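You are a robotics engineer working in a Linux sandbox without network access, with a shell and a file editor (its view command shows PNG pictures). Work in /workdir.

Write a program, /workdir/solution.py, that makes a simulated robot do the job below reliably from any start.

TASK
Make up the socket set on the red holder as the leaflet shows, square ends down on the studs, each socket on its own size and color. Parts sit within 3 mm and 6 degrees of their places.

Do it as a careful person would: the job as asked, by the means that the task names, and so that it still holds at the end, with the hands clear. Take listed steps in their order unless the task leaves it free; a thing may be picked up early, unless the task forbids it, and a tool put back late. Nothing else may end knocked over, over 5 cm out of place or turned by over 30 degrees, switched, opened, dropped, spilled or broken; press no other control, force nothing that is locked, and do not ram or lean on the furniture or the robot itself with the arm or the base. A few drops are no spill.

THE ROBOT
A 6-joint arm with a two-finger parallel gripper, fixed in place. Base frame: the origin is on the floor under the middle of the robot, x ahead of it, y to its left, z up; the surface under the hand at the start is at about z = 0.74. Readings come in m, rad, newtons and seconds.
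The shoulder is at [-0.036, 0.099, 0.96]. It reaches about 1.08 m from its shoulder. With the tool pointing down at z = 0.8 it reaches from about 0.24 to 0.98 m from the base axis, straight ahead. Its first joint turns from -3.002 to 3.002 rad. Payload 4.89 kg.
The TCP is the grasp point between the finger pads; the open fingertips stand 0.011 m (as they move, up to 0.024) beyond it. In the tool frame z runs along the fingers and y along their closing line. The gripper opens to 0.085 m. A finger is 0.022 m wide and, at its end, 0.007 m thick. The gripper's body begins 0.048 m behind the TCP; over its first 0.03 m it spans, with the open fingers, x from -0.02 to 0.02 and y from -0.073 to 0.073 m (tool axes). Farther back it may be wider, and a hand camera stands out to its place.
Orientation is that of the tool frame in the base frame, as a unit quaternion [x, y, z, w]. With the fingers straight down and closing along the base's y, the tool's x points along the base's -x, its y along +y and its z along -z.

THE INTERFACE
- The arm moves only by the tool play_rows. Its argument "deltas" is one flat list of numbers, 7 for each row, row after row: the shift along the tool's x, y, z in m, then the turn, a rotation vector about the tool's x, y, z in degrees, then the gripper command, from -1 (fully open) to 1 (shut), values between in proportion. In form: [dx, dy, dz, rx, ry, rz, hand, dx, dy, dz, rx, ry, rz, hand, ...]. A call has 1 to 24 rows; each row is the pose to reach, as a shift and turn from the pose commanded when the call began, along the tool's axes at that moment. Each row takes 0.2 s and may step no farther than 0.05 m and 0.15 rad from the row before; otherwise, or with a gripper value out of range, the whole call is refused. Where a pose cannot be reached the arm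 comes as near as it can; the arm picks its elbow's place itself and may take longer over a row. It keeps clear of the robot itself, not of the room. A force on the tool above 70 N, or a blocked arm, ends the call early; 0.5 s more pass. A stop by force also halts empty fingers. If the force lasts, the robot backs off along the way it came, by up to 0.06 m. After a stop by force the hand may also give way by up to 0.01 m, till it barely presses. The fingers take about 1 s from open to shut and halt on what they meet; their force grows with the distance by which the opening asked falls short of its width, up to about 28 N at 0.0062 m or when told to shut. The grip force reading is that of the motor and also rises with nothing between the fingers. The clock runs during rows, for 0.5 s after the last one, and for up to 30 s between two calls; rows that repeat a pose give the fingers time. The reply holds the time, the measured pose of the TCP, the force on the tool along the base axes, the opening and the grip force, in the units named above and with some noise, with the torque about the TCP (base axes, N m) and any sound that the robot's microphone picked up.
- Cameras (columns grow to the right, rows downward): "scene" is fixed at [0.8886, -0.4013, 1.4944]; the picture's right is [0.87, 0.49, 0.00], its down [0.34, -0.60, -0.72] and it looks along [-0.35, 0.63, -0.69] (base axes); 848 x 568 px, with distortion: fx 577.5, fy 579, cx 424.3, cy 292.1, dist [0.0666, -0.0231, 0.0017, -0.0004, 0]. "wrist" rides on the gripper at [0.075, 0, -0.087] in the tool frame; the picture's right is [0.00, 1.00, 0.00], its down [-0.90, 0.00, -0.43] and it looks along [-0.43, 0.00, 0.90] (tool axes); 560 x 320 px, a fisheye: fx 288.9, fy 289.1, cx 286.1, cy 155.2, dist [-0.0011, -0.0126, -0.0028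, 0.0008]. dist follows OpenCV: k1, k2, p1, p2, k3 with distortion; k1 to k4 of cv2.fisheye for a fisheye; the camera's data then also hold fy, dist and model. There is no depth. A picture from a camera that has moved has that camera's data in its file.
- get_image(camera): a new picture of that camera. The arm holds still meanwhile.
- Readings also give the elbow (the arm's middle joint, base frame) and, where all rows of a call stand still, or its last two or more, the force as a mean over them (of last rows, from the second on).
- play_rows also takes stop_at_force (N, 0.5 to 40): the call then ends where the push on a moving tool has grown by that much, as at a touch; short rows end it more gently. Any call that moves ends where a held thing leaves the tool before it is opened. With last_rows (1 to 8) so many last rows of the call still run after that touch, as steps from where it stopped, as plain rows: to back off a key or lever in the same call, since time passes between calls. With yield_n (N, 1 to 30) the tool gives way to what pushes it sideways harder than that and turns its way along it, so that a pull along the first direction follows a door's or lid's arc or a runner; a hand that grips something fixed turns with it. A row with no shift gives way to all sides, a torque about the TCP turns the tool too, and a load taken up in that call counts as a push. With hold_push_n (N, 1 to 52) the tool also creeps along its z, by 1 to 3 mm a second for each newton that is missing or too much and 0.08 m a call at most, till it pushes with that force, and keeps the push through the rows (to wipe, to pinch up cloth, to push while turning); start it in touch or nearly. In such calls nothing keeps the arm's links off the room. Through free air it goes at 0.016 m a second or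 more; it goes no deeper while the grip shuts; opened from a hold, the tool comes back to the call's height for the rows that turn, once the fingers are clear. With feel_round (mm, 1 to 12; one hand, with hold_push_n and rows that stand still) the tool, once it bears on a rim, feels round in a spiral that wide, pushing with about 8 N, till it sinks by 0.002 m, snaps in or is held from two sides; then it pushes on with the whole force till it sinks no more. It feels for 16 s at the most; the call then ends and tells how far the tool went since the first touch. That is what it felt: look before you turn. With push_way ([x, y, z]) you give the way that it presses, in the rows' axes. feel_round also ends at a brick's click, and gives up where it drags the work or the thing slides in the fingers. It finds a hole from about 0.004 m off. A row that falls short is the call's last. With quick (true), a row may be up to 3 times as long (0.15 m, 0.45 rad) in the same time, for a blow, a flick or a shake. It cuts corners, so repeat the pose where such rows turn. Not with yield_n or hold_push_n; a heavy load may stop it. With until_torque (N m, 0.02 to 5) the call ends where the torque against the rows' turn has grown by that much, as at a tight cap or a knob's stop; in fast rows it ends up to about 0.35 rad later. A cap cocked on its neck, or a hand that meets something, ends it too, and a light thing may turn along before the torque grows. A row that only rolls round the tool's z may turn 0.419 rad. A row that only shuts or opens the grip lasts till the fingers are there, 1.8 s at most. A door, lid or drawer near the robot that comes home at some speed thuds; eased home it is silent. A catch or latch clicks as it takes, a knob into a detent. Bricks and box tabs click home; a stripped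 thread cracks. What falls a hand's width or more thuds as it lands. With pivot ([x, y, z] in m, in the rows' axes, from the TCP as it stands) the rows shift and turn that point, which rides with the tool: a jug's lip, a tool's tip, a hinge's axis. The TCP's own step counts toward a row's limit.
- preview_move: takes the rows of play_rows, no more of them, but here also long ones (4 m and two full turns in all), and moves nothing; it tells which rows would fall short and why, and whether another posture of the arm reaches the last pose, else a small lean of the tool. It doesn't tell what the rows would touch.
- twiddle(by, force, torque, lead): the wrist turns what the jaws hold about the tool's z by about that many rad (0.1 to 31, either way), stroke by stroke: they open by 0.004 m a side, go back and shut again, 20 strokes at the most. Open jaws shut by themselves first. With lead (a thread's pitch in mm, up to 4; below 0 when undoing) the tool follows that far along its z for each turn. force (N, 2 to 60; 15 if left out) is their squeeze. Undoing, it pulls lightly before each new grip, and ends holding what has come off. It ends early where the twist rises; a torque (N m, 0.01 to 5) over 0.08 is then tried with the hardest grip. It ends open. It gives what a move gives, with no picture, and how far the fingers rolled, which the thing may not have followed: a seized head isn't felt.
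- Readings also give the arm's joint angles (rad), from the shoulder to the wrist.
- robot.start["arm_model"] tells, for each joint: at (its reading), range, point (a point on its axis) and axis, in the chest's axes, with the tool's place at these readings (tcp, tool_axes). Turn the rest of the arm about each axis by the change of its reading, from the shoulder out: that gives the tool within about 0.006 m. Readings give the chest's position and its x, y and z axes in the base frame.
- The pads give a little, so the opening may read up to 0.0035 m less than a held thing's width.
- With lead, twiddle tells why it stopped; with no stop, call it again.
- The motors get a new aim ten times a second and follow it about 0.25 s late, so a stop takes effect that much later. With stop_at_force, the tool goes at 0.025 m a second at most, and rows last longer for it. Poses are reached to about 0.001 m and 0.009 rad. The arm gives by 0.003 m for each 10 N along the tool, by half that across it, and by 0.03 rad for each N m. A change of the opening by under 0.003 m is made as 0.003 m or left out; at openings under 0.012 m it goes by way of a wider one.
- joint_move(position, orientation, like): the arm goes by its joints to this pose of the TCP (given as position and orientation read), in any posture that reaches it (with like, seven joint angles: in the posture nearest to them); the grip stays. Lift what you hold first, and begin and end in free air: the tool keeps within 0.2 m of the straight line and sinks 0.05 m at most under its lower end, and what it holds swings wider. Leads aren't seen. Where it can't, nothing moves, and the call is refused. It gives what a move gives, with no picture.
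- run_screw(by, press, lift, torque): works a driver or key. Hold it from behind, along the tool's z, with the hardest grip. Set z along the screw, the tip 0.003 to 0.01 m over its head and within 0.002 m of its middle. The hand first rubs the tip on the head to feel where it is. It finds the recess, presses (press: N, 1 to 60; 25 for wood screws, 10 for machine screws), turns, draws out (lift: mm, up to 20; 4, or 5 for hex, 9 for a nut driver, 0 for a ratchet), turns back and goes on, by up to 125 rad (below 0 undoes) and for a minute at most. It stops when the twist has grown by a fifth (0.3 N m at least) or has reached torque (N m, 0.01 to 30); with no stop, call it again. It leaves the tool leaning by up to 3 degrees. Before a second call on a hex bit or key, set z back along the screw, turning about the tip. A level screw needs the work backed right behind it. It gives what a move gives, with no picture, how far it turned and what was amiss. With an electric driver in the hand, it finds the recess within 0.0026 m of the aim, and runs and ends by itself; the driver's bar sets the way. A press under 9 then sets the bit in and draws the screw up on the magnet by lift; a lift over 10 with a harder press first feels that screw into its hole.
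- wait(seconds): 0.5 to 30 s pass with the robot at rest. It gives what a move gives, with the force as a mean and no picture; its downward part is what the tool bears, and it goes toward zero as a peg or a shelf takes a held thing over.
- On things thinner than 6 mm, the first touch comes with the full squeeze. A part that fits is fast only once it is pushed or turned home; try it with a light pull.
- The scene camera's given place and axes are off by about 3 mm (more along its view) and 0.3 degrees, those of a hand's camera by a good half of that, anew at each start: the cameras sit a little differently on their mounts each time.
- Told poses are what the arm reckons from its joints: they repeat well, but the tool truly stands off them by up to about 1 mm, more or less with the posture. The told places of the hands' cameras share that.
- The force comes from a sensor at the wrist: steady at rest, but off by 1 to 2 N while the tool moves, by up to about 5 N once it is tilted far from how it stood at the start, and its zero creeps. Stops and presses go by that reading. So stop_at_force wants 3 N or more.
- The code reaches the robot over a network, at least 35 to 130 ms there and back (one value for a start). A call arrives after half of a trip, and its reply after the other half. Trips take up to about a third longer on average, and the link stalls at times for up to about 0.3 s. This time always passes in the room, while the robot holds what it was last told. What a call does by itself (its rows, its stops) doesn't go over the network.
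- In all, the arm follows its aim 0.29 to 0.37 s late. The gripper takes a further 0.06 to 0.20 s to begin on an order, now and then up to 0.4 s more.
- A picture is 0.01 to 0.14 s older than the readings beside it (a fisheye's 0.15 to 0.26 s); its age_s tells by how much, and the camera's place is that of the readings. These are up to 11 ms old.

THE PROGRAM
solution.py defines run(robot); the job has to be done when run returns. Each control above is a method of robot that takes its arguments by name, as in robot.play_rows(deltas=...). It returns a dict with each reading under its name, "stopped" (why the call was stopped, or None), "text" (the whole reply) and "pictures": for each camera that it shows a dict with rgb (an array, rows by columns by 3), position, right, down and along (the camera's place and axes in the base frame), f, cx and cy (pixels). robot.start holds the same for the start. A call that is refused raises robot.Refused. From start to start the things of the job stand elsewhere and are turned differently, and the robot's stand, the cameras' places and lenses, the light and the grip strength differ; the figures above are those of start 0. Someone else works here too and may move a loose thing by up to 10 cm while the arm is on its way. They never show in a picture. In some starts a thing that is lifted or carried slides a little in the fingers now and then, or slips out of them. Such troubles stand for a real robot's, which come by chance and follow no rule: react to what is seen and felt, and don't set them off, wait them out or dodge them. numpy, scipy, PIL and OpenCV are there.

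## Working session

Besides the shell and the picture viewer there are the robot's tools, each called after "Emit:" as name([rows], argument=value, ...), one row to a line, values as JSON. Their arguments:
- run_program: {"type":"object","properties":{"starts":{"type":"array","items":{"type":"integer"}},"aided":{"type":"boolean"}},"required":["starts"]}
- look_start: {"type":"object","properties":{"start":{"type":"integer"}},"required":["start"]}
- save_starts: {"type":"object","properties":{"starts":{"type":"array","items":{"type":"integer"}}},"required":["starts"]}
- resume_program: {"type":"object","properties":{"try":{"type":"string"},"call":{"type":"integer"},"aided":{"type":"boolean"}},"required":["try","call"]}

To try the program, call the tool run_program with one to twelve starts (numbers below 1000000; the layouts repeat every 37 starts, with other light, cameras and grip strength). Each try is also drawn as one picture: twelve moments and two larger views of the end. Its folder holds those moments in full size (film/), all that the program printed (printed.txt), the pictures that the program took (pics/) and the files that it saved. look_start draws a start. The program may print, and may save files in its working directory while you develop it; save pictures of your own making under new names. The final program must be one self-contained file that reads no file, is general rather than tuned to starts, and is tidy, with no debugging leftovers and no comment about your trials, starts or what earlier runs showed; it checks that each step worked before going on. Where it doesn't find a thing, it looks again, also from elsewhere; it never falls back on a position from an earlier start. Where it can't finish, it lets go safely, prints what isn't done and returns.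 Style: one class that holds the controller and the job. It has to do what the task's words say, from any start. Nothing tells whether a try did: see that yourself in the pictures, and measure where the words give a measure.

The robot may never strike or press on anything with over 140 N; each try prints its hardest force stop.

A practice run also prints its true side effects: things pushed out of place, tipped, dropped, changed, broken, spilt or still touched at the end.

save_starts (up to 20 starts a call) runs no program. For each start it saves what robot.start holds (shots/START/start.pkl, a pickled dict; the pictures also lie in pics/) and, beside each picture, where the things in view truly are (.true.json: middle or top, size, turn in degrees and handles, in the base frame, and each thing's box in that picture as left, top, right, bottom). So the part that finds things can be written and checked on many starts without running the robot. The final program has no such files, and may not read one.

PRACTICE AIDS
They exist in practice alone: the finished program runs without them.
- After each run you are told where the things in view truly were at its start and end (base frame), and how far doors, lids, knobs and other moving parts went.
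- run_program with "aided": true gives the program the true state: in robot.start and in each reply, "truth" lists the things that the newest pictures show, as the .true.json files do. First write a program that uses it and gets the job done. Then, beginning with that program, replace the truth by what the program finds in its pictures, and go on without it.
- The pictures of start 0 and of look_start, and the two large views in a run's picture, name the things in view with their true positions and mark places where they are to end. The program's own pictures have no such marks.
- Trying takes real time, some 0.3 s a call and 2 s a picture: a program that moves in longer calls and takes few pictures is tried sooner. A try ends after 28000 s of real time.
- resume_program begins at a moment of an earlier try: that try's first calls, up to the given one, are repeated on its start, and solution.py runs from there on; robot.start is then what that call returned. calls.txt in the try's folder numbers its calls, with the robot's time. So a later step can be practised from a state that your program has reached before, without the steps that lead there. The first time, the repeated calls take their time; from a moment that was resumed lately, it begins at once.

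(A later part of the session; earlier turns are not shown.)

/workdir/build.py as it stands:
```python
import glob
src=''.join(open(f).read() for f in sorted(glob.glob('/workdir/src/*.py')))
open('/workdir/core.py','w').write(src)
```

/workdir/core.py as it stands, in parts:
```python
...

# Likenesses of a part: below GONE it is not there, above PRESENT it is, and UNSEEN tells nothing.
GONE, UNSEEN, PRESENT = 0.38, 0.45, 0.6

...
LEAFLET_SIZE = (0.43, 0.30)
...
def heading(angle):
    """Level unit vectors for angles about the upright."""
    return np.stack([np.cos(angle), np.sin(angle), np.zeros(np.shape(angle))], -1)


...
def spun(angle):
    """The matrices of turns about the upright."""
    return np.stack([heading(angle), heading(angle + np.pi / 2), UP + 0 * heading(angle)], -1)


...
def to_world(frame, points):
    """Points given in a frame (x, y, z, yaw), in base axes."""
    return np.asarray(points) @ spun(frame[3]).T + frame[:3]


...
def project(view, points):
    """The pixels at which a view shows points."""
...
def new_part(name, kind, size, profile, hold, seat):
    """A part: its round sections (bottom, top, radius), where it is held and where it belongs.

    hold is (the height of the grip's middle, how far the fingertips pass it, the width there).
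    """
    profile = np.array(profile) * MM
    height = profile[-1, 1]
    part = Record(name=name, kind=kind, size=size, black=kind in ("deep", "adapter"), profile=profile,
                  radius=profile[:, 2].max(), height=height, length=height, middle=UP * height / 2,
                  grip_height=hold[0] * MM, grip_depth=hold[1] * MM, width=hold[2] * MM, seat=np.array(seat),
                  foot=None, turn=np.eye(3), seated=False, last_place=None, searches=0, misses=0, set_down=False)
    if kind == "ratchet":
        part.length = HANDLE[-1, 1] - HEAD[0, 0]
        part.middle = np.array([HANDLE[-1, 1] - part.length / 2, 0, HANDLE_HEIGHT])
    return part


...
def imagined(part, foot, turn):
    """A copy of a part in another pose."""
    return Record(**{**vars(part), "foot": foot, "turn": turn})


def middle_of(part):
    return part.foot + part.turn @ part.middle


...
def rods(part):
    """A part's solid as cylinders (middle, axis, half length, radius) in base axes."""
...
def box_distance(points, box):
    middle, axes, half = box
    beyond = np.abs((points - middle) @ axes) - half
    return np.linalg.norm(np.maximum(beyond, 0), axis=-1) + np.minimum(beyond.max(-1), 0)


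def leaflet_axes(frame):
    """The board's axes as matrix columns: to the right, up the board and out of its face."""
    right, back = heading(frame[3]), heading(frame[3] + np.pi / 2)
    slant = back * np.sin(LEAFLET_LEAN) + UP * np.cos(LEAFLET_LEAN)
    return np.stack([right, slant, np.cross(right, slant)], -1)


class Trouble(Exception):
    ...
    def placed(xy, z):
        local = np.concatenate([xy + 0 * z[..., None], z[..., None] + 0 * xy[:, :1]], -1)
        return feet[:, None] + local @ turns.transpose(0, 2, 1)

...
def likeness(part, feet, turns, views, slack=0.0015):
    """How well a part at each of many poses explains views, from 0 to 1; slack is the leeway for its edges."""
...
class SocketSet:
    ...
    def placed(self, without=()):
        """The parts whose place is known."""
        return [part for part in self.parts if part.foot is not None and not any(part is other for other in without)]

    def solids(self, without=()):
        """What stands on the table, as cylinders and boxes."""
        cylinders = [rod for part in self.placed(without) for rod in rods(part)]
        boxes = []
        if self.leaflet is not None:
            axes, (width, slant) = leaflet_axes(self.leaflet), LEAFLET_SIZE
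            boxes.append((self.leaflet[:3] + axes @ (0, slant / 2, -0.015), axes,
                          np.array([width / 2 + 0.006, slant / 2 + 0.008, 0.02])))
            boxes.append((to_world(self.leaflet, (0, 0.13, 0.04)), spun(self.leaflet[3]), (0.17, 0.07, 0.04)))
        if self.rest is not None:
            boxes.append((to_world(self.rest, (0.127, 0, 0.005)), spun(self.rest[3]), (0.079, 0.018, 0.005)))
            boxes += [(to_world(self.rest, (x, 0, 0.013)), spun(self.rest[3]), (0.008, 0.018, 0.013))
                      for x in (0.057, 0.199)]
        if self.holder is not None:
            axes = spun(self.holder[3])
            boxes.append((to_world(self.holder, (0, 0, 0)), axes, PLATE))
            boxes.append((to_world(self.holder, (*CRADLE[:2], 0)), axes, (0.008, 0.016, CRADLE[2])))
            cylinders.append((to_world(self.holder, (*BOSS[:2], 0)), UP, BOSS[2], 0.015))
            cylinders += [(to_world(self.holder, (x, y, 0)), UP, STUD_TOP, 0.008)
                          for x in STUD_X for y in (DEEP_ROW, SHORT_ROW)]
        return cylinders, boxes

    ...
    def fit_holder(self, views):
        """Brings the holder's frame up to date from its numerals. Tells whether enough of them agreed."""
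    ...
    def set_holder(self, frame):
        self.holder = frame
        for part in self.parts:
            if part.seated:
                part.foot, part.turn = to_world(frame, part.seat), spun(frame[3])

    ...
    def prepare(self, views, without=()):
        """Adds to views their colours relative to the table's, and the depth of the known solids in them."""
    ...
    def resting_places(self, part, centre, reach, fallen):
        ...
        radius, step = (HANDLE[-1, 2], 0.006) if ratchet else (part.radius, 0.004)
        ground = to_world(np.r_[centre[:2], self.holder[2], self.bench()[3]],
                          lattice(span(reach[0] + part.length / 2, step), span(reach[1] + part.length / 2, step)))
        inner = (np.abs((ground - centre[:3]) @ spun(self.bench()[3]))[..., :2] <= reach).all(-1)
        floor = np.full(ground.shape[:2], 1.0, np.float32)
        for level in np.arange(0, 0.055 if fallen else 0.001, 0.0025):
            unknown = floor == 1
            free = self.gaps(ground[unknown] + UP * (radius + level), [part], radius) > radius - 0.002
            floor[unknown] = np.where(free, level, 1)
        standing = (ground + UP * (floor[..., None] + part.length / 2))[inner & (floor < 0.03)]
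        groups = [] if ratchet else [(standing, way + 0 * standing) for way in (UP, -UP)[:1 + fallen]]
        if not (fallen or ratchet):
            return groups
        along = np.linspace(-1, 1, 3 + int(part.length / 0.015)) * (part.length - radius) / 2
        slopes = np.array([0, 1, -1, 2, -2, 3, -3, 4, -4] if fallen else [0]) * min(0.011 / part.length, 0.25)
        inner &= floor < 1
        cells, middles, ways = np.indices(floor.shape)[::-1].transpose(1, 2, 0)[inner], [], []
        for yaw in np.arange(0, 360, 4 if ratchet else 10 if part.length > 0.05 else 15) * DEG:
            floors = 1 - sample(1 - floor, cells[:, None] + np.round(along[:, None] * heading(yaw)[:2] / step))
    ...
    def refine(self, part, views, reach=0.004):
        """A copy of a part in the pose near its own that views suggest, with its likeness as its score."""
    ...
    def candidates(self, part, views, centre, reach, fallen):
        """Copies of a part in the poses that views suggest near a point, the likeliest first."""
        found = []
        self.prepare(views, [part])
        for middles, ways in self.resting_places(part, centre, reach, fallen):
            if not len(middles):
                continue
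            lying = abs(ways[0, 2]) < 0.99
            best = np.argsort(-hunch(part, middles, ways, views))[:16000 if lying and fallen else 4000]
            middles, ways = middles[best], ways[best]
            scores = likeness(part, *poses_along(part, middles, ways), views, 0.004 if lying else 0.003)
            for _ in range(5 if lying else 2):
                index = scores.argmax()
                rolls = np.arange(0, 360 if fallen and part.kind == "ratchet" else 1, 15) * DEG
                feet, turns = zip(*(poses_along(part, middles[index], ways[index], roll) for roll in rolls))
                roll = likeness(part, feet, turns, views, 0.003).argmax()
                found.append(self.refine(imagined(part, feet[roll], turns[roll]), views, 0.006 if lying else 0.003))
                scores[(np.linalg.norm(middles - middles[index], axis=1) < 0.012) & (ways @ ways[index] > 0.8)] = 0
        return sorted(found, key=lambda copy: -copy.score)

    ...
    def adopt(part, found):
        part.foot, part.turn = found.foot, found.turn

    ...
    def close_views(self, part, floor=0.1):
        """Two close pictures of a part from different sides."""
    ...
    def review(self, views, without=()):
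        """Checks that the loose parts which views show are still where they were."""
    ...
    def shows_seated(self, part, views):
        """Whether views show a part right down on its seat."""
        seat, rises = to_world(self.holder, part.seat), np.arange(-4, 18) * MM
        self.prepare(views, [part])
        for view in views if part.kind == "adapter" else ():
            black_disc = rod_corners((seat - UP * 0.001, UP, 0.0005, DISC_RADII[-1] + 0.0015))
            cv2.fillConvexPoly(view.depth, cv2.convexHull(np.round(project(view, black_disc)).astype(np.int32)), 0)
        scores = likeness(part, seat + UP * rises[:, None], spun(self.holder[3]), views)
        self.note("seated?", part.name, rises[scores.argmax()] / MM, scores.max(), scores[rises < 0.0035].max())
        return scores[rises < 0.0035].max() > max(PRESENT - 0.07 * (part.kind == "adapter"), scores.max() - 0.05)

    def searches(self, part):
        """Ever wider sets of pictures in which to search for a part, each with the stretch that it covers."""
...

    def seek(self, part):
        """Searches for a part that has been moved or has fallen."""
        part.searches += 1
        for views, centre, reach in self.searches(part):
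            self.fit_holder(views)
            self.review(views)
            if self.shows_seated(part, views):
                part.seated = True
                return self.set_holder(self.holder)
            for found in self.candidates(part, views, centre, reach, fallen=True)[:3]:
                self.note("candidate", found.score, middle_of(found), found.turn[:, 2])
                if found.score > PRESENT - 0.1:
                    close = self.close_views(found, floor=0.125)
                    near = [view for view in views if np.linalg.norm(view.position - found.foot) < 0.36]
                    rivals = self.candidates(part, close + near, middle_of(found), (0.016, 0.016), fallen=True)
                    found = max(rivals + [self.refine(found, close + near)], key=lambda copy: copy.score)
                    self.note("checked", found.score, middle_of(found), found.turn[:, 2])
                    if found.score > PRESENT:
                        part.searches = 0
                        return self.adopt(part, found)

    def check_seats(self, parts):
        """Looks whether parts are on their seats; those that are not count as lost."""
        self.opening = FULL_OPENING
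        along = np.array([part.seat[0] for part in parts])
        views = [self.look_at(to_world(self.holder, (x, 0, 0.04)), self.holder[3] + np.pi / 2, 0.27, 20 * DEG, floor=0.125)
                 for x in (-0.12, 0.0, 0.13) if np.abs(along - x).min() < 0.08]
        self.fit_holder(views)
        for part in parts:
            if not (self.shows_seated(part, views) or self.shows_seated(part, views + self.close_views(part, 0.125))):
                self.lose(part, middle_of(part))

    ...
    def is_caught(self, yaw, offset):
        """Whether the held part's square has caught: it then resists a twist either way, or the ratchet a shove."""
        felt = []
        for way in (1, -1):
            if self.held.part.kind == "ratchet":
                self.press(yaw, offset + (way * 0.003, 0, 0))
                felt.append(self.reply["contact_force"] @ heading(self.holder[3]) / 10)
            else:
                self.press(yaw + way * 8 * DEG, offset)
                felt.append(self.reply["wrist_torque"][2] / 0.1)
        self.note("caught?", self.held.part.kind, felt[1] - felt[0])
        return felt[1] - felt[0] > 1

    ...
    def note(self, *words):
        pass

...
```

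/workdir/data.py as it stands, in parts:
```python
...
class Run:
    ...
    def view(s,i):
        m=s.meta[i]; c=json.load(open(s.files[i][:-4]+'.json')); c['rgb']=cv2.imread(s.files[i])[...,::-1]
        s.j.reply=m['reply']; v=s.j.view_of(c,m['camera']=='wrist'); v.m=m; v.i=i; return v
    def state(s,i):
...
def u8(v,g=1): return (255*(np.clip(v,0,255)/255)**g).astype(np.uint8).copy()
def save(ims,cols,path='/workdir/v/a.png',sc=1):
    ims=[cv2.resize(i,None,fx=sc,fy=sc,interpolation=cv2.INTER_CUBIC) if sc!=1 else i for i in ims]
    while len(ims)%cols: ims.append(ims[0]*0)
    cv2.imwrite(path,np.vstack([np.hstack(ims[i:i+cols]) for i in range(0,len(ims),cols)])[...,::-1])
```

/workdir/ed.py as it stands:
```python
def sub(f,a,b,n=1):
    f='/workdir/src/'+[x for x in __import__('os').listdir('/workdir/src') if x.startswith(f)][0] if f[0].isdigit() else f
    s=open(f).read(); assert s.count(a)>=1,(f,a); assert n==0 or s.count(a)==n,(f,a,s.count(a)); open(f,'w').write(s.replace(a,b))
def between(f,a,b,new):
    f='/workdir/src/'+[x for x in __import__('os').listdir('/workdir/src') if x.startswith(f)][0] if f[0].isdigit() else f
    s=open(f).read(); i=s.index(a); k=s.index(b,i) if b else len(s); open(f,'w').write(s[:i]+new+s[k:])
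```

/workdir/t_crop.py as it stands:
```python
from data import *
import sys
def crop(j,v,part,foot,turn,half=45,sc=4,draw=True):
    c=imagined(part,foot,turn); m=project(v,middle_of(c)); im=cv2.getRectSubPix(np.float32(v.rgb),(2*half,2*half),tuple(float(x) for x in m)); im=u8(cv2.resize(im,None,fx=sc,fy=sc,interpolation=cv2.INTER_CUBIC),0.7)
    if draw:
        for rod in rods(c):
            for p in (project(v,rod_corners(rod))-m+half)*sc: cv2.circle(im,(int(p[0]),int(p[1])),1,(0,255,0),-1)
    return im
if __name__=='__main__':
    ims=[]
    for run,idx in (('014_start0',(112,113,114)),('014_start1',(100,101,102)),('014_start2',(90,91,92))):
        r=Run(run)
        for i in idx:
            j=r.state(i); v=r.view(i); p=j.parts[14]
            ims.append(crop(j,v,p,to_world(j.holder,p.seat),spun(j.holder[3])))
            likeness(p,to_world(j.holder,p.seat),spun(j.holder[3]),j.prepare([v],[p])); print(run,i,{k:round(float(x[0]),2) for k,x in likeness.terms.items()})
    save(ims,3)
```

Emit:
run_program(starts=[3,4,5,6], aided=true)

```text
start 3: the program ran to its end; ended at 1285 s after 513 calls; force stops 0; side effects: none; picture: runs/015_start3/film.png
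truly, at the start (base frame, m): socket holder middle [0.741, 0.259, 0.759], turned -43.0 degrees; red banded socket middle [0.514, 0.261, 0.759], turned -138.0 degrees; red banded deep socket middle [0.83, -0.037, 0.779], turned -100.0 degrees; orange banded socket middle [0.837, -0.156, 0.759], turned 119.0 degrees; orange banded deep socket middle [1.02, -0.056, 0.779], turned 54.0 degrees; yellow banded socket middle [0.608, 0.441, 0.759], turned 134.0 degrees; yellow banded deep socket middle [0.887, 0.021, 0.779], turned 141.0 degrees; green banded socket middle [0.583, 0.603, 0.759], turned -166.0 degrees; green banded deep socket middle [0.45, 0.502, 0.779], turned 176.0 degrees; blue banded socket middle [0.756, -0.085, 0.759], turned 20.0 degrees; blue banded deep socket middle [0.308, 0.377, 0.779], turned 64.0 degrees; purple banded socket middle [0.996, 0.161, 0.759], turned -93.0 degrees; purple banded deep socket middle [0.638, 0.542, 0.779], turned 166.0 degrees; white banded socket middle [0.937, 0.086, 0.759], turned 50.0 degrees; white banded deep socket middle [0.525, 0.411, 0.779], turned -50.0 degrees; square drive adapter middle [0.39, 0.512, 0.759], turned 148.0 degrees
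truly, at the end (base frame, m): socket holder middle [0.741, 0.259, 0.759], turned -43.0 degrees; red banded socket middle [0.625, 0.358, 0.771], turned 139.0 degrees; red banded deep socket middle [0.674, 0.41, 0.791], turned -131.0 degrees; orange banded socket middle [0.652, 0.332, 0.771], turned 139.0 degrees; orange banded deep socket middle [0.702, 0.384, 0.791], turned -131.0 degrees; yellow banded socket middle [0.681, 0.305, 0.771], turned 139.0 degrees; yellow banded deep socket middle [0.73, 0.357, 0.791], turned 135.0 degrees; green banded socket middle [0.711, 0.277, 0.771], turned 139.0 degrees; green banded deep socket middle [0.76, 0.329, 0.791], turned 139.0 degrees; blue banded socket middle [0.742, 0.247, 0.771], turned 49.0 degrees; blue banded deep socket middle [0.791, 0.299, 0.791], turned 139.0 degrees; purple banded socket middle [0.776, 0.215, 0.771], turned -131.0 degrees; purple banded deep socket middle [0.825, 0.267, 0.791], turned 139.0 degrees; white banded socket middle [0.812, 0.181, 0.771], turned 49.0 degrees; white banded deep socket middle [0.861, 0.233, 0.791], turned -41.0 degrees; square drive adapter middle [0.85, 0.145, 0.771], turned 139.0 degrees
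Not done: extension.
calls 513 pics 112 sim 1285 real 1115
[54 p17 157s] TROUBLE the orange deep socket slipped out of the fingers
[385 p73 957s] TROUBLE the extension slipped out of the fingers
[419 p88 1039s] TROUBLE there is no room to grip the extension
[425 p90 1056s] TROUBLE there is no room to grip the extension
[431 p92 1072s] TROUBLE there is no room to grip the extension
[445 p94 1117s] TROUBLE the fingers shut to 0.0 mm on the extension
[452 p96 1132s] TROUBLE there is no room to grip the extension
[458 p98 1150s] TROUBLE there is no room to

start 4: the program ran to its end; ended at 1225 s after 487 calls; force stops 0; side effects: none; picture: runs/015_start4/film.png
truly, at the start (base frame, m): socket holder middle [0.65, 0.285, 0.759], turned -43.0 degrees; red banded socket middle [0.581, 0.591, 0.759], turned 170.0 degrees; red banded deep socket middle [0.946, 0.336, 0.779], turned 38.0 degrees; orange banded socket middle [0.718, 0.042, 0.759], turned 18.0 degrees; orange banded deep socket middle [0.942, -0.071, 0.779], turned 140.0 degrees; yellow banded socket middle [0.518, 0.497, 0.759], turned -125.0 degrees; yellow banded deep socket middle [1.001, 0.066, 0.779], turned 158.0 degrees; green banded socket middle [0.39, 0.238, 0.759], turned -153.0 degrees; green banded deep socket middle [0.461, 0.588, 0.779], turned 26.0 degrees; blue banded socket middle [0.748, 0.391, 0.759], turned -41.0 degrees; blue banded deep socket middle [0.407, 0.421, 0.779], turned 42.0 degrees; purple banded socket middle [1.046, 0.202, 0.759], turned -70.0 degrees; purple banded deep socket middle [0.418, 0.51, 0.779], turned 165.0 degrees; white banded socket middle [0.875, 0.166, 0.759], turned 155.0 degrees; white banded deep socket middle [0.617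, 0.539, 0.779], turned -176.0 degrees; square drive adapter middle [0.425, 0.278, 0.759], turned 157.0 degrees
truly, at the end (base frame, m): socket holder middle [0.65, 0.285, 0.759], turned -43.0 degrees; red banded socket middle [0.533, 0.383, 0.771], turned 140.0 degrees; red banded deep socket middle [0.582, 0.435, 0.791], turned 50.0 degrees; orange banded socket middle [0.561, 0.357, 0.771], turned 50.0 degrees; orange banded deep socket middle [0.61, 0.41, 0.791], turned 140.0 degrees; yellow banded socket middle [0.59, 0.33, 0.771], turned -130.0 degrees; yellow banded deep socket middle [0.638, 0.383, 0.791], turned -41.0 degrees; green banded socket middle [0.62, 0.302, 0.771], turned -130.0 degrees; green banded deep socket middle [0.669, 0.355, 0.791], turned -40.0 degrees; blue banded socket middle [0.651, 0.273, 0.771], turned -40.0 degrees; blue banded deep socket middle [0.7, 0.326, 0.791], turned 50.0 degrees; purple banded socket middle [0.685, 0.242, 0.771], turned -40.0 degrees; purple banded deep socket middle [0.734, 0.294, 0.791], turned 140.0 degrees; white banded socket middle [0.722, 0.207, 0.771], turned 139.0 degrees; white banded deep socket middle [0.771, 0.26, 0.791], turned -130.0 degrees; square drive adapter middle [0.76, 0.172, 0.771], turned 140.0 degrees
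The socket set is made up.
calls 487 pics 94 sim 1224 real 1041
[121 p26 338s] TROUBLE the blue deep socket slipped out of the fingers
[214 p46 569s] TROUBLE the fingers shut to 0.0 mm on the white short socket
[220 p48 580s] TROUBLE the white short socket is no longer where it was

start 5: the program ran to its end; ended at 1114 s after 437 calls; force stops 0; side effects: none; picture: runs/015_start5/film.png
truly, at the start (base frame, m): socket holder middle [0.676, 0.379, 0.759], turned -44.0 degrees; red banded socket middle [0.459, 0.387, 0.759], turned 132.0 degrees; red banded deep socket middle [1.029, 0.266, 0.779], turned -155.0 degrees; orange banded socket middle [0.81, 0.018, 0.759], turned -152.0 degrees; orange banded deep socket middle [0.638, 0.108, 0.779], turned -59.0 degrees; yellow banded socket middle [0.555, 0.587, 0.759], turned -111.0 degrees; yellow banded deep socket middle [0.859, 0.238, 0.779], turned -84.0 degrees; green banded socket middle [0.318, 0.432, 0.759], turned 168.0 degrees; green banded deep socket middle [0.398, 0.67, 0.779], turned -23.0 degrees; blue banded socket middle [1.031, 0.079, 0.759], turned 137.0 degrees; blue banded deep socket middle [0.345, 0.617, 0.779], turned 111.0 degrees; purple banded socket middle [0.783, -0.028, 0.759], turned 108.0 degrees; purple banded deep socket middle [0.484, 0.601, 0.779], turned 60.0 degrees; white banded socket middle [0.927, 0.11, 0.759], turned -143.0 degrees; white banded deep socket middle [0.397, 0.4, 0.779], turned 130.0 degrees; square drive adapter middle [0.383, 0.528, 0.759], turned 160.0 degrees
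truly, at the end (base frame, m): socket holder middle [0.676, 0.379, 0.759], turned -44.0 degrees; red banded socket middle [0.561, 0.48, 0.771], turned 138.0 degrees; red banded deep socket middle [0.612, 0.531, 0.791], turned -132.0 degrees; orange banded socket middle [0.588, 0.454, 0.771], turned -132.0 degrees; orange banded deep socket middle [0.639, 0.505, 0.791], turned -42.0 degrees; yellow banded socket middle [0.616, 0.426, 0.771], turned -42.0 degrees; yellow banded deep socket middle [0.667, 0.478, 0.791], turned -132.0 degrees; green banded socket middle [0.646, 0.398, 0.771], turned -132.0 degrees; green banded deep socket middle [0.696, 0.449, 0.791], turned -42.0 degrees; blue banded socket middle [0.677, 0.367, 0.771], turned 138.0 degrees; blue banded deep socket middle [0.727, 0.419, 0.791], turned 48.0 degrees; purple banded socket middle [0.71, 0.335, 0.771], turned 138.0 degrees; purple banded deep socket middle [0.76, 0.387, 0.791], turned 48.0 degrees; white banded socket middle [0.746, 0.3, 0.771], turned -134.0 degrees; white banded deep socket middle [0.796, 0.352, 0.791], turned 138.0 degrees; square drive adapter middle [0.783, 0.263, 0.771], turned 138.0 degrees
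The socket set is made up.
calls 437 pics 76 sim 1114 real 986

start 6: the program ran to its end; ended at 1143 s after 461 calls; force stops 0; side effects: none; picture: runs/015_start6/film.png
truly, at the start (base frame, m): socket holder middle [0.735, 0.282, 0.759], turned 135.0 degrees; red banded socket middle [0.441, 0.474, 0.759], turned -22.0 degrees; red banded deep socket middle [0.915, 0.047, 0.779], turned -91.0 degrees; orange banded socket middle [0.91, 0.112, 0.759], turned -118.0 degrees; orange banded deep socket middle [1.058, 0.003, 0.779], turned 132.0 degrees; yellow banded socket middle [0.508, 0.28, 0.759], turned -165.0 degrees; yellow banded deep socket middle [0.888, -0.105, 0.779], turned -175.0 degrees; green banded socket middle [0.487, 0.339, 0.759], turned -157.0 degrees; green banded deep socket middle [0.519, 0.209, 0.779], turned -113.0 degrees; blue banded socket middle [0.877, -0.009, 0.759], turned 66.0 degrees; blue banded deep socket middle [0.523, 0.399, 0.779], turned 140.0 degrees; purple banded socket middle [0.845, 0.052, 0.759], turned 75.0 degrees; purple banded deep socket middle [0.511, 0.475, 0.779], turned -28.0 degrees; white banded socket middle [1.008, -0.054, 0.759], turned -50.0 degrees; white banded deep socket middle [0.439, 0.6, 0.779], turned 69.0 degrees; square drive adapter middle [0.449, 0.417, 0.759], turned -27.0 degrees
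truly, at the end (base frame, m): socket holder middle [0.735, 0.282, 0.759], turned 135.0 degrees; red banded socket middle [0.848, 0.18, 0.771], turned -43.0 degrees; red banded deep socket middle [0.797, 0.129, 0.791], turned -133.0 degrees; orange banded socket middle [0.821, 0.207, 0.771], turned -133.0 degrees; orange banded deep socket middle [0.77, 0.156, 0.791], turned 137.0 degrees; yellow banded socket middle [0.794, 0.234, 0.771], turned -133.0 degrees; yellow banded deep socket middle [0.742, 0.184, 0.791], turned -133.0 degrees; green banded socket middle [0.765, 0.264, 0.771], turned -133.0 degrees; green banded deep socket middle [0.714, 0.213, 0.791], turned -43.0 degrees; blue banded socket middle [0.734, 0.294, 0.771], turned 137.0 degrees; blue banded deep socket middle [0.683, 0.244, 0.791], turned 137.0 degrees; purple banded socket middle [0.702, 0.327, 0.771], turned 47.0 degrees; purple banded deep socket middle [0.651, 0.277, 0.791], turned 47.0 degrees; white banded socket middle [0.667, 0.363, 0.771], turned -135.0 degrees; white banded deep socket middle [0.615, 0.312, 0.791], turned 47.0 degrees; square drive adapter middle [0.63, 0.4, 0.771], turned 47.0 degrees
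The socket set is made up.
calls 461 pics 84 sim 1143 real 1032
[77 p22 208s] TROUBLE a neighbour of the yellow deep socket is no longer where it was
```

```bash
cd /workdir; grep -h "caught?" runs/015_start*/log.txt | awk '{k=$5; v[k]=v[k]" "sprintf("%.1f",$6)} END{for(k in v) print k, v[k]}'; grep -h "seated?" runs/015_start*/log.txt | grep -E "adap|exten|ratch" | cut -d' ' -f5- | tr '\n' '|'; echo; sed -n '/-- extension/,$p' runs/015_start3/log.txt | cut -c1-150 | head -40
```

```text
deep  3.0 0.0 3.7 2.9 4.1 -0.1 4.3 6.9 10.2 0.1 4.9 0.2 3.4 5.0 4.3 0.0 4.9 0.1 8.9 10.4 -0.1 5.1 4.6 5.4 3.8 5.0 5.6 9.9 4.2 4.0 5.1 4.0 4.3 7.1 9.8
short  7.4 7.2 5.7 4.6 0.1 4.6 -0.1 5.8 0.1 4.2 0.2 6.1 0.1 5.3 6.1 5.7 4.9 -0.2 4.5 -0.1 3.9 3.4 0.1 6.1 7.5 0.1 4.5 -0.1 3.6 3.8 0.2 4.1 0.2 7.9 6.7 -0.2 5.0 5.2 4.5 -0.2 3.9 0.2 4.1
extension  0.1 5.1 0.1 5.8 0.1 4.9
adapter  -0.1 4.3 0.1 4.7 0.1 4.4 0.0 4.8
ratchet  1.3 1.2 1.5 0.1 1.1
extension -4 0.6261 0.6261|adapter 6 0.5823 0.5807|extension -4 0.4157 0.4157|extension -4 0.4904 0.4904|extension -4 0.5271 0.5271|adapter 5 0.6131 0.5851|ratchet -1 0.8473 0.8473|adapter 3 0.6947 0.6947|ratchet 0 0.866 0.866|adapter 6 0.5655 0.5637|extension -4 0.7515 0.7515|ratchet 1 0.8287 0.8287|adapter 2 0.6613 0.6613|extension -4 0.768 0.768|ratchet 1 0.8496 0.8496|adapter 6 0.597 0.5791|extension -1 0.795 0.795|ratchet 0 0.8503 0.8503|adapter 2 0.7201 0.7201|extension 0 0.806 0.806|ratchet 1 0.8693 0.8693|adapter 0 0.5654 0.5654|extension -4 0.8142 0.8142|ratchet 2 0.8386 0.8386|adapter 1 0.6544 0.6544|extension -4 0.8 0.8|ratchet 1 0.8537 0.8537|
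[377 p71 939s] -- extension
[381 p73 946s] inspect 0.7712 [-0.81 0.923 0.]
[381 p73 946s] pick [0.88 -0.192 0.802] [0. 0. 0.] w 0.014 room 0.03947
[384 p73 955s] grip extension 0.0151
[385 p73 955s] STOP stopped in row 8: the held thing left the tool; the commanded pose is now the measured one (-0.7 0.1 0.6)
[385 p73 957s] TROUBLE the extension slipped out of the fingers
[387 p73 960s] SEEK extension [0.88 -0.192 0.824]
[395 p77 977s] seated? extension -4 0.6261 0.6261
[395 p77 977s] SOUGHT ([0.9 0.193 0.79] [0. 0. 1.]) None
[398 p78 986s] seated? adapter 6 0.5823 0.5807
[398 p78 986s] seated? extension -4 0.4157 0.4157
[402 p80 993s] seated? extension -4 0.4904 0.4904
[402 p80 993s] SEEK extension [0.9 0.195 0.79]
[410 p84 1009s] seated? extension -4 0.5271 0.5271
[410 p84 1009s] candidate 0.6905 [0.907 0.356 0.763] [0.595 -0.731 0.336]
[415 p86 1029s] checked 0.6693 [0.896 0.366 0.766] [0.634 -0.741 0.221]
[415 p86 1029s] SOUGHT ([0.896 0.366 0.766] [0.634 -0.741 0.221]) None
[415 p86 1029s] -- extension
[419 p88 1039s] inspect 0.6586 [-0.098 0.858 -0.488]
[419 p88 1039s] TROUBLE there is no room to grip the extension
[421 p88 1050s] -- extension
[425 p90 1056s] inspect 0.642 [0.806 -1.913 0.533]
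[425 p90 1056s] TROUBLE there is no room to grip the extension
[427 p90 1066s] -- extension
[431 p92 1072s] inspect 0.6443 [-0.971 -0.305 1.073]
[431 p92 1072s] TROUBLE there is no room to grip the extension
[433 p92 1083s] -- extension
[437 p94 1089s] inspect 0.6489 [-1.049 0.461 1.235]
[437 p94 1089s] pick [0.894 0.366 0.778] [-137. -24. 8.] w 0.076 room -0.002944
[443 p94 1112s] grip extension 0
[445 p94 1117s] TROUBLE the fingers shut to 0.0 mm on the extension
[447 p94 1121s] -- extension
[452 p96 1132s] inspect 0.6403 [6.538 1.302 9.801]
[452 p96 1132s] TROUBLE there is no room to grip the extension
[454 p96 1144s] -- extension
[458 p98 1150s] inspect 0.654 [-0.014 0.887 1.51]
[458 p98 1150s] TROUBLE there is no room to grip the extension
[460 p98 1163s] -- extension
[464 p100 1169s] inspect 0.6543 [-0.737 0.763 0.176]
[464 p100 1169s] TROUBLE there is no room to grip the extension
```

View /workdir/runs/015_start3/film.png

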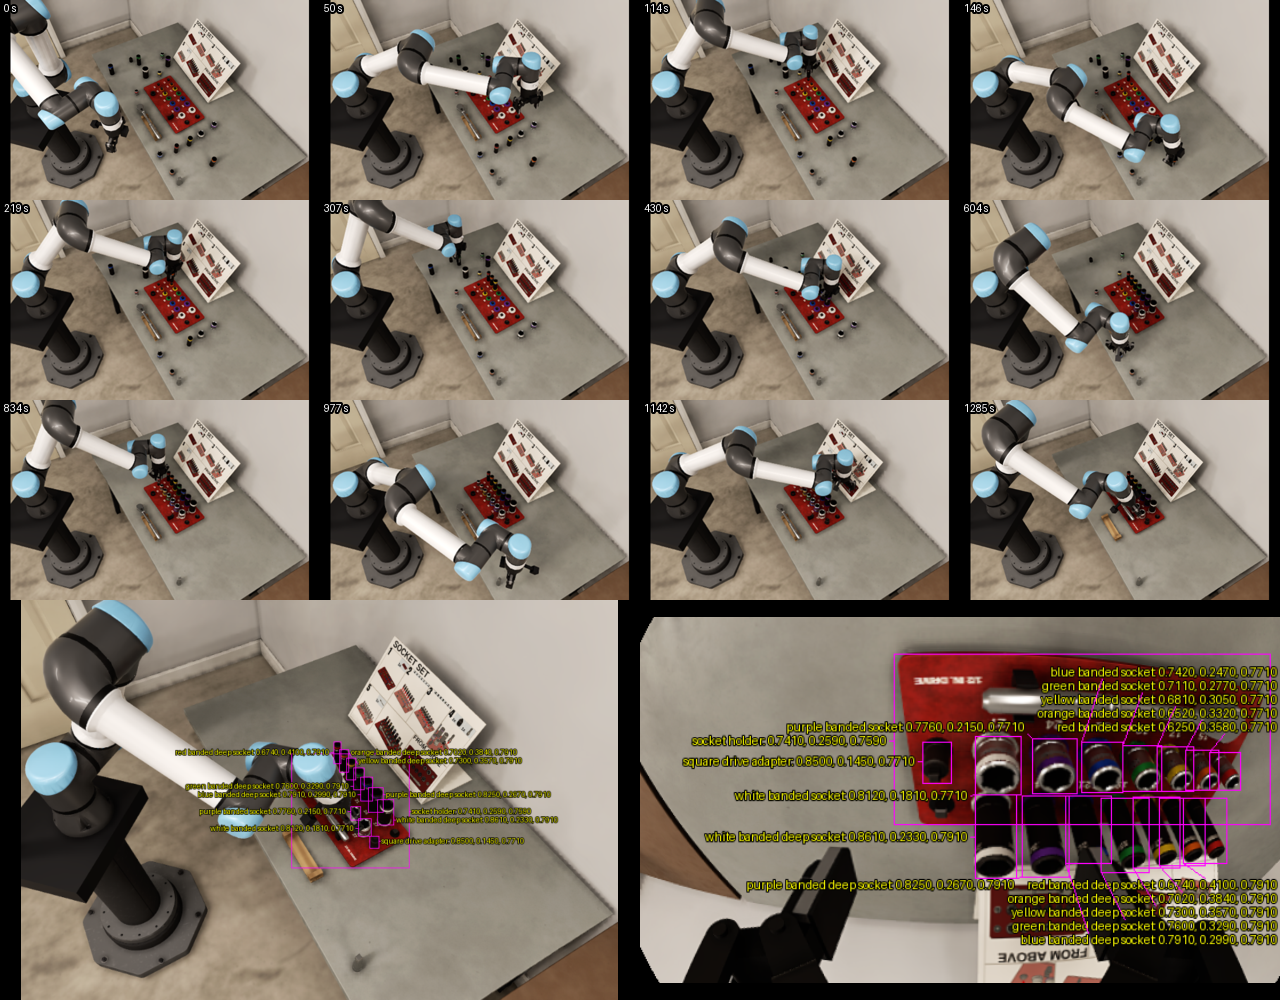

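```bash
cd /workdir; cat > t_x.py <<'E'
from t_crop import *
r=Run('015_start3'); ims=[]
for i in (84,85,86,87):
    j=r.state(87); p=j.parts[15]; ims.append(crop(j,r.view(i),p,p.foot,p.turn,half=70,sc=2))
for i in (73,74,75,76):
    j=r.state(74); p=j.parts[15]; ims.append(crop(j,r.view(i),p,to_world(j.holder,p.seat),spun(0),half=70,sc=2))
save(ims,4)
E
python t_x.py; python - <<'E'
import glob,re,collections
d=collections.defaultdict(list)
for f in glob.glob('/workdir/runs/01[45]*/log.txt'):
    for l in open(f):
        w=l.split('] ',1)[-1].split()
        if w[:1]==['--']: name=w[-2] if w[-1]=='socket' else w[1]
        if w[:1]==['inspect']: d[name].append(round(float(w[1]),2))
for k,v in d.items(): v=sorted(v); print(k,v[:14],v[len(v)//2],v[-1])
E
grep -h "survey" runs/01[45]*/log.txt | grep -E "adap|exten|ratch" | cut -d' ' -f5- | tr '\n' '|'
```

```text
deep [0.76, 0.83, 0.83, 0.84, 0.84, 0.85, 0.85, 0.85, 0.85, 0.86, 0.86, 0.86, 0.87, 0.87] 0.88 0.92
short [0.1, 0.28, 0.56, 0.67, 0.74, 0.75, 0.76, 0.76, 0.77, 0.77, 0.77, 0.77, 0.77, 0.77] 0.81 0.87
adapter [0.64, 0.67, 0.72, 0.72, 0.78, 0.78, 0.83] 0.72 0.83
extension [0.64, 0.64, 0.64, 0.65, 0.65, 0.65, 0.65, 0.65, 0.66, 0.66, 0.67, 0.67, 0.72, 0.72] 0.72 0.81
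ratchet [0.6, 0.64, 0.66, 0.67, 0.72, 0.74, 0.74, 0.76] 0.72 0.76
ratchet (0.65 0.56 0.54 0.54 0.53)|adapter (0.69 0.45)|extension (0.82 0.61)|ratchet (0.64 0.56 0.55 0.48 0.47)|adapter (0.75 0.75)|extension (0.67 0.55)|ratchet (0.59 0.54 0.52 0.52 0.49)|adapter (0.7 0.45)|extension (0.76 0.57)|ratchet (0.65 0.57 0.48 0.48 0.48)|adapter (0.68 0.45)|extension (0.83 0.75)|ratchet (0.77 0.62 0.6 0.58 0.56)|adapter (0.74 0.45)|extension (0.84 0.75)|ratchet (0.75 0.74 0.59 0.59 0.57)|adapter (0.73 0.45)|extension (0.78 0.65)|ratchet (0.79 0.79 0.62 0.61 0.6)|adapter (0.77 0.45)|extension (0.8 0.58)|ratchet (0.78 0.62 0.6 0.59 0.58)|adapter (0.78 0.45)|extension (0.85 0.71)|
```

View /workdir/v/a.png

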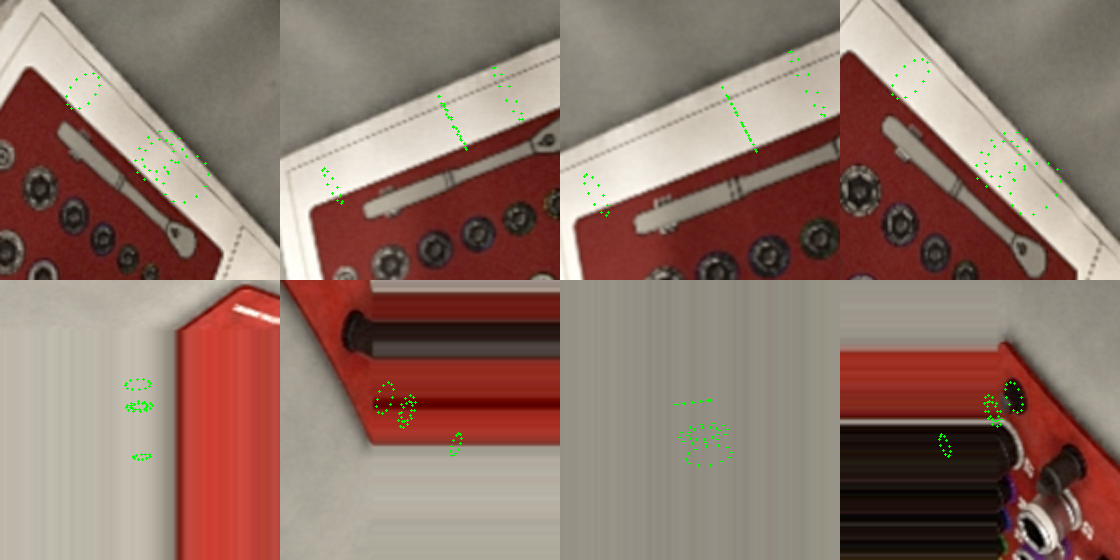

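```bash
cd /workdir; grep -h "grip extension" runs/01[345]*/log.txt | awk '{printf $NF" "}'; python - <<'E'
from ed import *
sub('00','''# Likenesses of a part: below GONE it is not there, above PRESENT it is, and UNSEEN tells nothing.
GONE, UNSEEN, PRESENT = 0.38, 0.45, 0.6''','''# Likenesses of a part: below GONE it is not there, UNSEEN tells nothing, above PRESENT it seems to be
# there and above SURE there is no need to look elsewhere.
GONE, UNSEEN, PRESENT, SURE = 0.38, 0.45, 0.6, 0.72''')
sub('10','misses=0, set_down=False)','misses=0, set_down=False,\n                  ruled_out=[])')
sub('45','''            floor[unknown] = np.where(free, level, 1)
''','''            floor[unknown] = np.where(free, level, 1)
        floor[(floor > 0) & (self.leaflet_distance(ground) < radius + 0.04)] = 1
''')
sub('45','''        return sorted(found, key=lambda copy: -copy.score)''','''        return sorted((copy for copy in found if all(np.linalg.norm(middle_of(copy) - place) > 0.02
                                                     for place in part.ruled_out)), key=lambda copy: -copy.score)''')
sub('45','''        floor[(floor > 0) & (self.leaflet_distance(ground) < radius + 0.04)] = 1
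''','''        floor[(floor > 0) & (box_distance(ground, self.leaflet_boxes()[0]) < radius + 0.04)] = 1
''')
between('20','    def solids(','        if self.rest is not None','''    def leaflet_boxes(self):
        """The leaflet's board and its prop, each as (middle, axes, half sizes)."""
        axes, (width, slant) = leaflet_axes(self.leaflet), LEAFLET_SIZE
        return [(self.leaflet[:3] + axes @ (0, slant / 2, -0.015), axes, (width / 2 + 0.006, slant / 2 + 0.008, 0.02)),
                (to_world(self.leaflet, (0, 0.13, 0.04)), spun(self.leaflet[3]), (0.17, 0.07, 0.04))]

    def solids(self, without=()):
        """What stands on the table, as cylinders and boxes."""
        cylinders = [rod for part in self.placed(without) for rod in rods(part)]
        boxes = [] if self.leaflet is None else self.leaflet_boxes()
''')
sub('50','max(PRESENT - 0.07 * (part.kind == "adapter")','max(PRESENT - 0.09 * (part.kind == "adapter")')
between('50','    def seek(','    def check_seats','''    def seek(self, part):
        """Searches for a part that has been moved or has fallen, looking closely at each likely place."""
        part.searches += 1
        checked = []
        for views, centre, reach in self.searches(part):
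            self.fit_holder(views)
            self.review(views)
            at_seat = imagined(part, to_world(self.holder, part.seat), spun(self.holder[3]))
            if self.shows_seated(part, views) and self.shows_seated(part, self.close_views(at_seat, floor=0.125)):
                part.seated = True
                return self.set_holder(self.holder)
            for found in self.candidates(part, views, centre, reach, fallen=True)[:3]:
                self.note("candidate", found.score, middle_of(found), found.turn[:, 2])
                if found.score > PRESENT - 0.07 and all(
                        np.linalg.norm(middle_of(found) - middle_of(other)) > 0.02 for other in checked):
                    near = self.close_views(found, floor=0.125) + [
                        view for view in views if np.linalg.norm(view.position - found.foot) < 0.36]
                    rivals = self.candidates(part, near, middle_of(found), (0.016, 0.016), fallen=True)
                    checked.append(max(rivals + [self.refine(found, near)], key=lambda copy: copy.score))
                    self.note("checked", checked[-1].score, middle_of(checked[-1]), checked[-1].turn[:, 2])
                    if checked[-1].score > SURE:
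                        return self.adopt(part, checked[-1])
        if checked and (best := max(checked, key=lambda copy: copy.score)).score > PRESENT:
            self.adopt(part, best)

''')
sub('70','''@ heading(self.holder[3]) / 10)''','''@ heading(self.holder[3]) / 5)''')
E
python build.py; grep -A14 "grip ratchet" runs/015_start[56]/log.txt | cut -d: -f2- | cut -c1-120 | grep -v seated
```

```text
0.0152 0.0148 0.0148 0.014 0.0151 0 0 0.014 0.0141 0.014 [416 p71 1076s] grip ratchet 0.016
runs/015_start5/log.txt-[421 p72 1086s] press 0.1 [0. 0. 0.] 0 0 [-0.6 1.3 -3.7]
runs/015_start5/log.txt-[422 p72 1088s] press 0.3 [3. 0. 0.1] 0 -0.04 [-6.5 7.3 -2.7]
runs/015_start5/log.txt-[423 p72 1090s] press 0.6 [-3. 0. 0.1] 0 0.01 [3.6 -3.9 -3.7]
runs/015_start5/log.txt-[423 p72 1090s] caught? ratchet 1.505
runs/015_start5/log.txt-[424 p72 1092s] press 0.3 [0. 0. -6.9] 0 -0.01 [-4.5 -1.2 12.6]
--
[427 p79 1076s] grip ratchet 0.016
runs/015_start6/log.txt-[435 p80 1097s] press 8 [0. 0. 0.] 0 0.04 [-4.6 -1.4 11.1]
runs/015_start6/log.txt-[436 p80 1099s] press 11.3 [3. 0. 12.] 0 0 [0.7 -0.9 -5.]
runs/015_start6/log.txt-[437 p80 1101s] press 10.9 [-3. 0. 12.] 0 0.01 [-0.4 0. -4.5]
runs/015_start6/log.txt-[437 p80 1101s] caught? ratchet 0.1413
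runs/015_start6/log.txt-[438 p80 1103s] press 7.3 [2.5 0. 2.5] 0 0.03 [1.8 -2.6 6.2]
runs/015_start6/log.txt-[439 p80 1104s] press 7.4 [1.3 2.2 2.5] 0 0 [2.7 1.3 6.7]
runs/015_start6/log.txt-[440 p80 1106s] press 7.2 [-1.2 2.2 2.5] 0 -0.04 [-1.2 3.8 7.3]
runs/015_start6/log.txt-[441 p80 1107s] press 7.5 [-2.5 0. 2.5] 0 0.01 [-4.2 1. 7.1]
runs/015_start6/log.txt-[442 p80 1109s] press 7.3 [-1.3 -2.2 2.5] 0 0 [-2.4 -2. 6.9]
runs/015_start6/log.txt-[443 p80 1110s] press 7.4 [1.3 -2.2 2.5] 0 0.02 [-0.1 -5.8 6.6]
runs/015_start6/log.txt-[444 p80 1112s] press 3.2 [4.8 0. 2.5] 0 0.03 [4.6 -2.1 -0.1]
runs/015_start6/log.txt-[445 p80 1114s] press 3.7 [7.8 0. 3.2] 0 0.04 [9.2 -6.1 -1.9]
runs/015_start6/log.txt-[446 p80 1115s] press 2.8 [1.8 0. 3.2] 0 0.08 [-0.2 0.5 -3.]
runs/015_start6/log.txt-[446 p80 1115s] caught? ratchet 1.13
```

```bash
cd /workdir; for s in 3 4 5 6; do sed -n '/-- ratchet/,/grip ratchet/p' runs/015_start$s/log.txt | cut -c1-120; done; cat > t_x.py <<'E'
from t_crop import *
def draw(v,p,half=100,sc=2.7):
    m=project(v,p.foot+p.turn@(0.03,0,0.025)); im=cv2.getRectSubPix(np.float32(v.rgb),(2*half,2*half),tuple(float(x) for x in m)); im=u8(cv2.resize(im,None,fx=sc,fy=sc,interpolation=cv2.INTER_CUBIC),0.8)
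    pts=[(x,s*y,z) for x,y in HEAD for s in (1,-1) for z in HEAD_FACES[1:]]+[(LEVER[0]+LEVER[2]*np.cos(a),LEVER[2]*np.sin(a),LEVER[1]) for a in np.arange(8)*np.pi/4]
    for q in (project(v,p.foot+np.array(pts)@p.turn.T)-m+half)*sc: cv2.circle(im,(int(q[0]),int(q[1])),2,(0,255,0),-1)
    return im
ims=[]
for run in ('015_start6','015_start5'):
    r=Run(run); idx=[i for i,m in enumerate(r.meta) if m['stage']=='ratchet'][:2]
    j=r.state(idx[0]); p=j.parts[16]; vs=j.prepare([r.view(i) for i in idx],[p]); f=j.refine(p,vs); print(f.score,(f.foot-p.foot)@f.turn/MM)
    print(np.round(likeness(f,f.foot+f.turn[:,0]*np.arange(-5,6)[:,None]*MM,f.turn,vs,0.001),2))
    ims+=[draw(v,f) for v in vs]
save(ims,2)
E
python t_x.py
```

```text
[485 p105 1234s] -- ratchet
[489 p107 1241s] inspect 0.7389 [-1.076 0.163 0.]
[489 p107 1241s] pick [0.627 0.099 0.781] [-225. 0. 0.] w 0.016 room 0.005104
[492 p107 1249s] grip ratchet 0.0161
[460 p87 1174s] -- ratchet
[464 p89 1181s] inspect 0.7401 [-1.004 -0.234 0.]
[464 p89 1181s] pick [0.529 0.194 0.781] [-45. 0. 0.] w 0.016 room 0.005383
[467 p89 1189s] grip ratchet 0.0159
[409 p69 1060s] -- ratchet
[413 p71 1067s] inspect 0.7246 [-0.97 -0.802 0.]
[413 p71 1067s] pick [0.518 0.267 0.78] [-223. 0. 0.] w 0.016 room 0.005713
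[416 p71 1076s] grip ratchet 0.016
[420 p77 1061s] -- ratchet
[424 p79 1068s] inspect 0.7629 [-0.627 -0.12 0.]
[424 p79 1068s] pick [0.625 0.175 0.781] [-45. 0. 0.] w 0.016 room 0.005615
[427 p79 1076s] grip ratchet 0.016
0.7629378148464346 [-0.35667666 -0.76978987  0.        ]
[0.58 0.6  0.63 0.67 0.73 0.74 0.73 0.7  0.66 0.6  0.56]
0.724551620579778 [-0.1731338  -0.39066744  0.        ]
[0.53 0.56 0.6  0.64 0.68 0.7  0.68 0.62 0.56 0.52 0.5 ]
```

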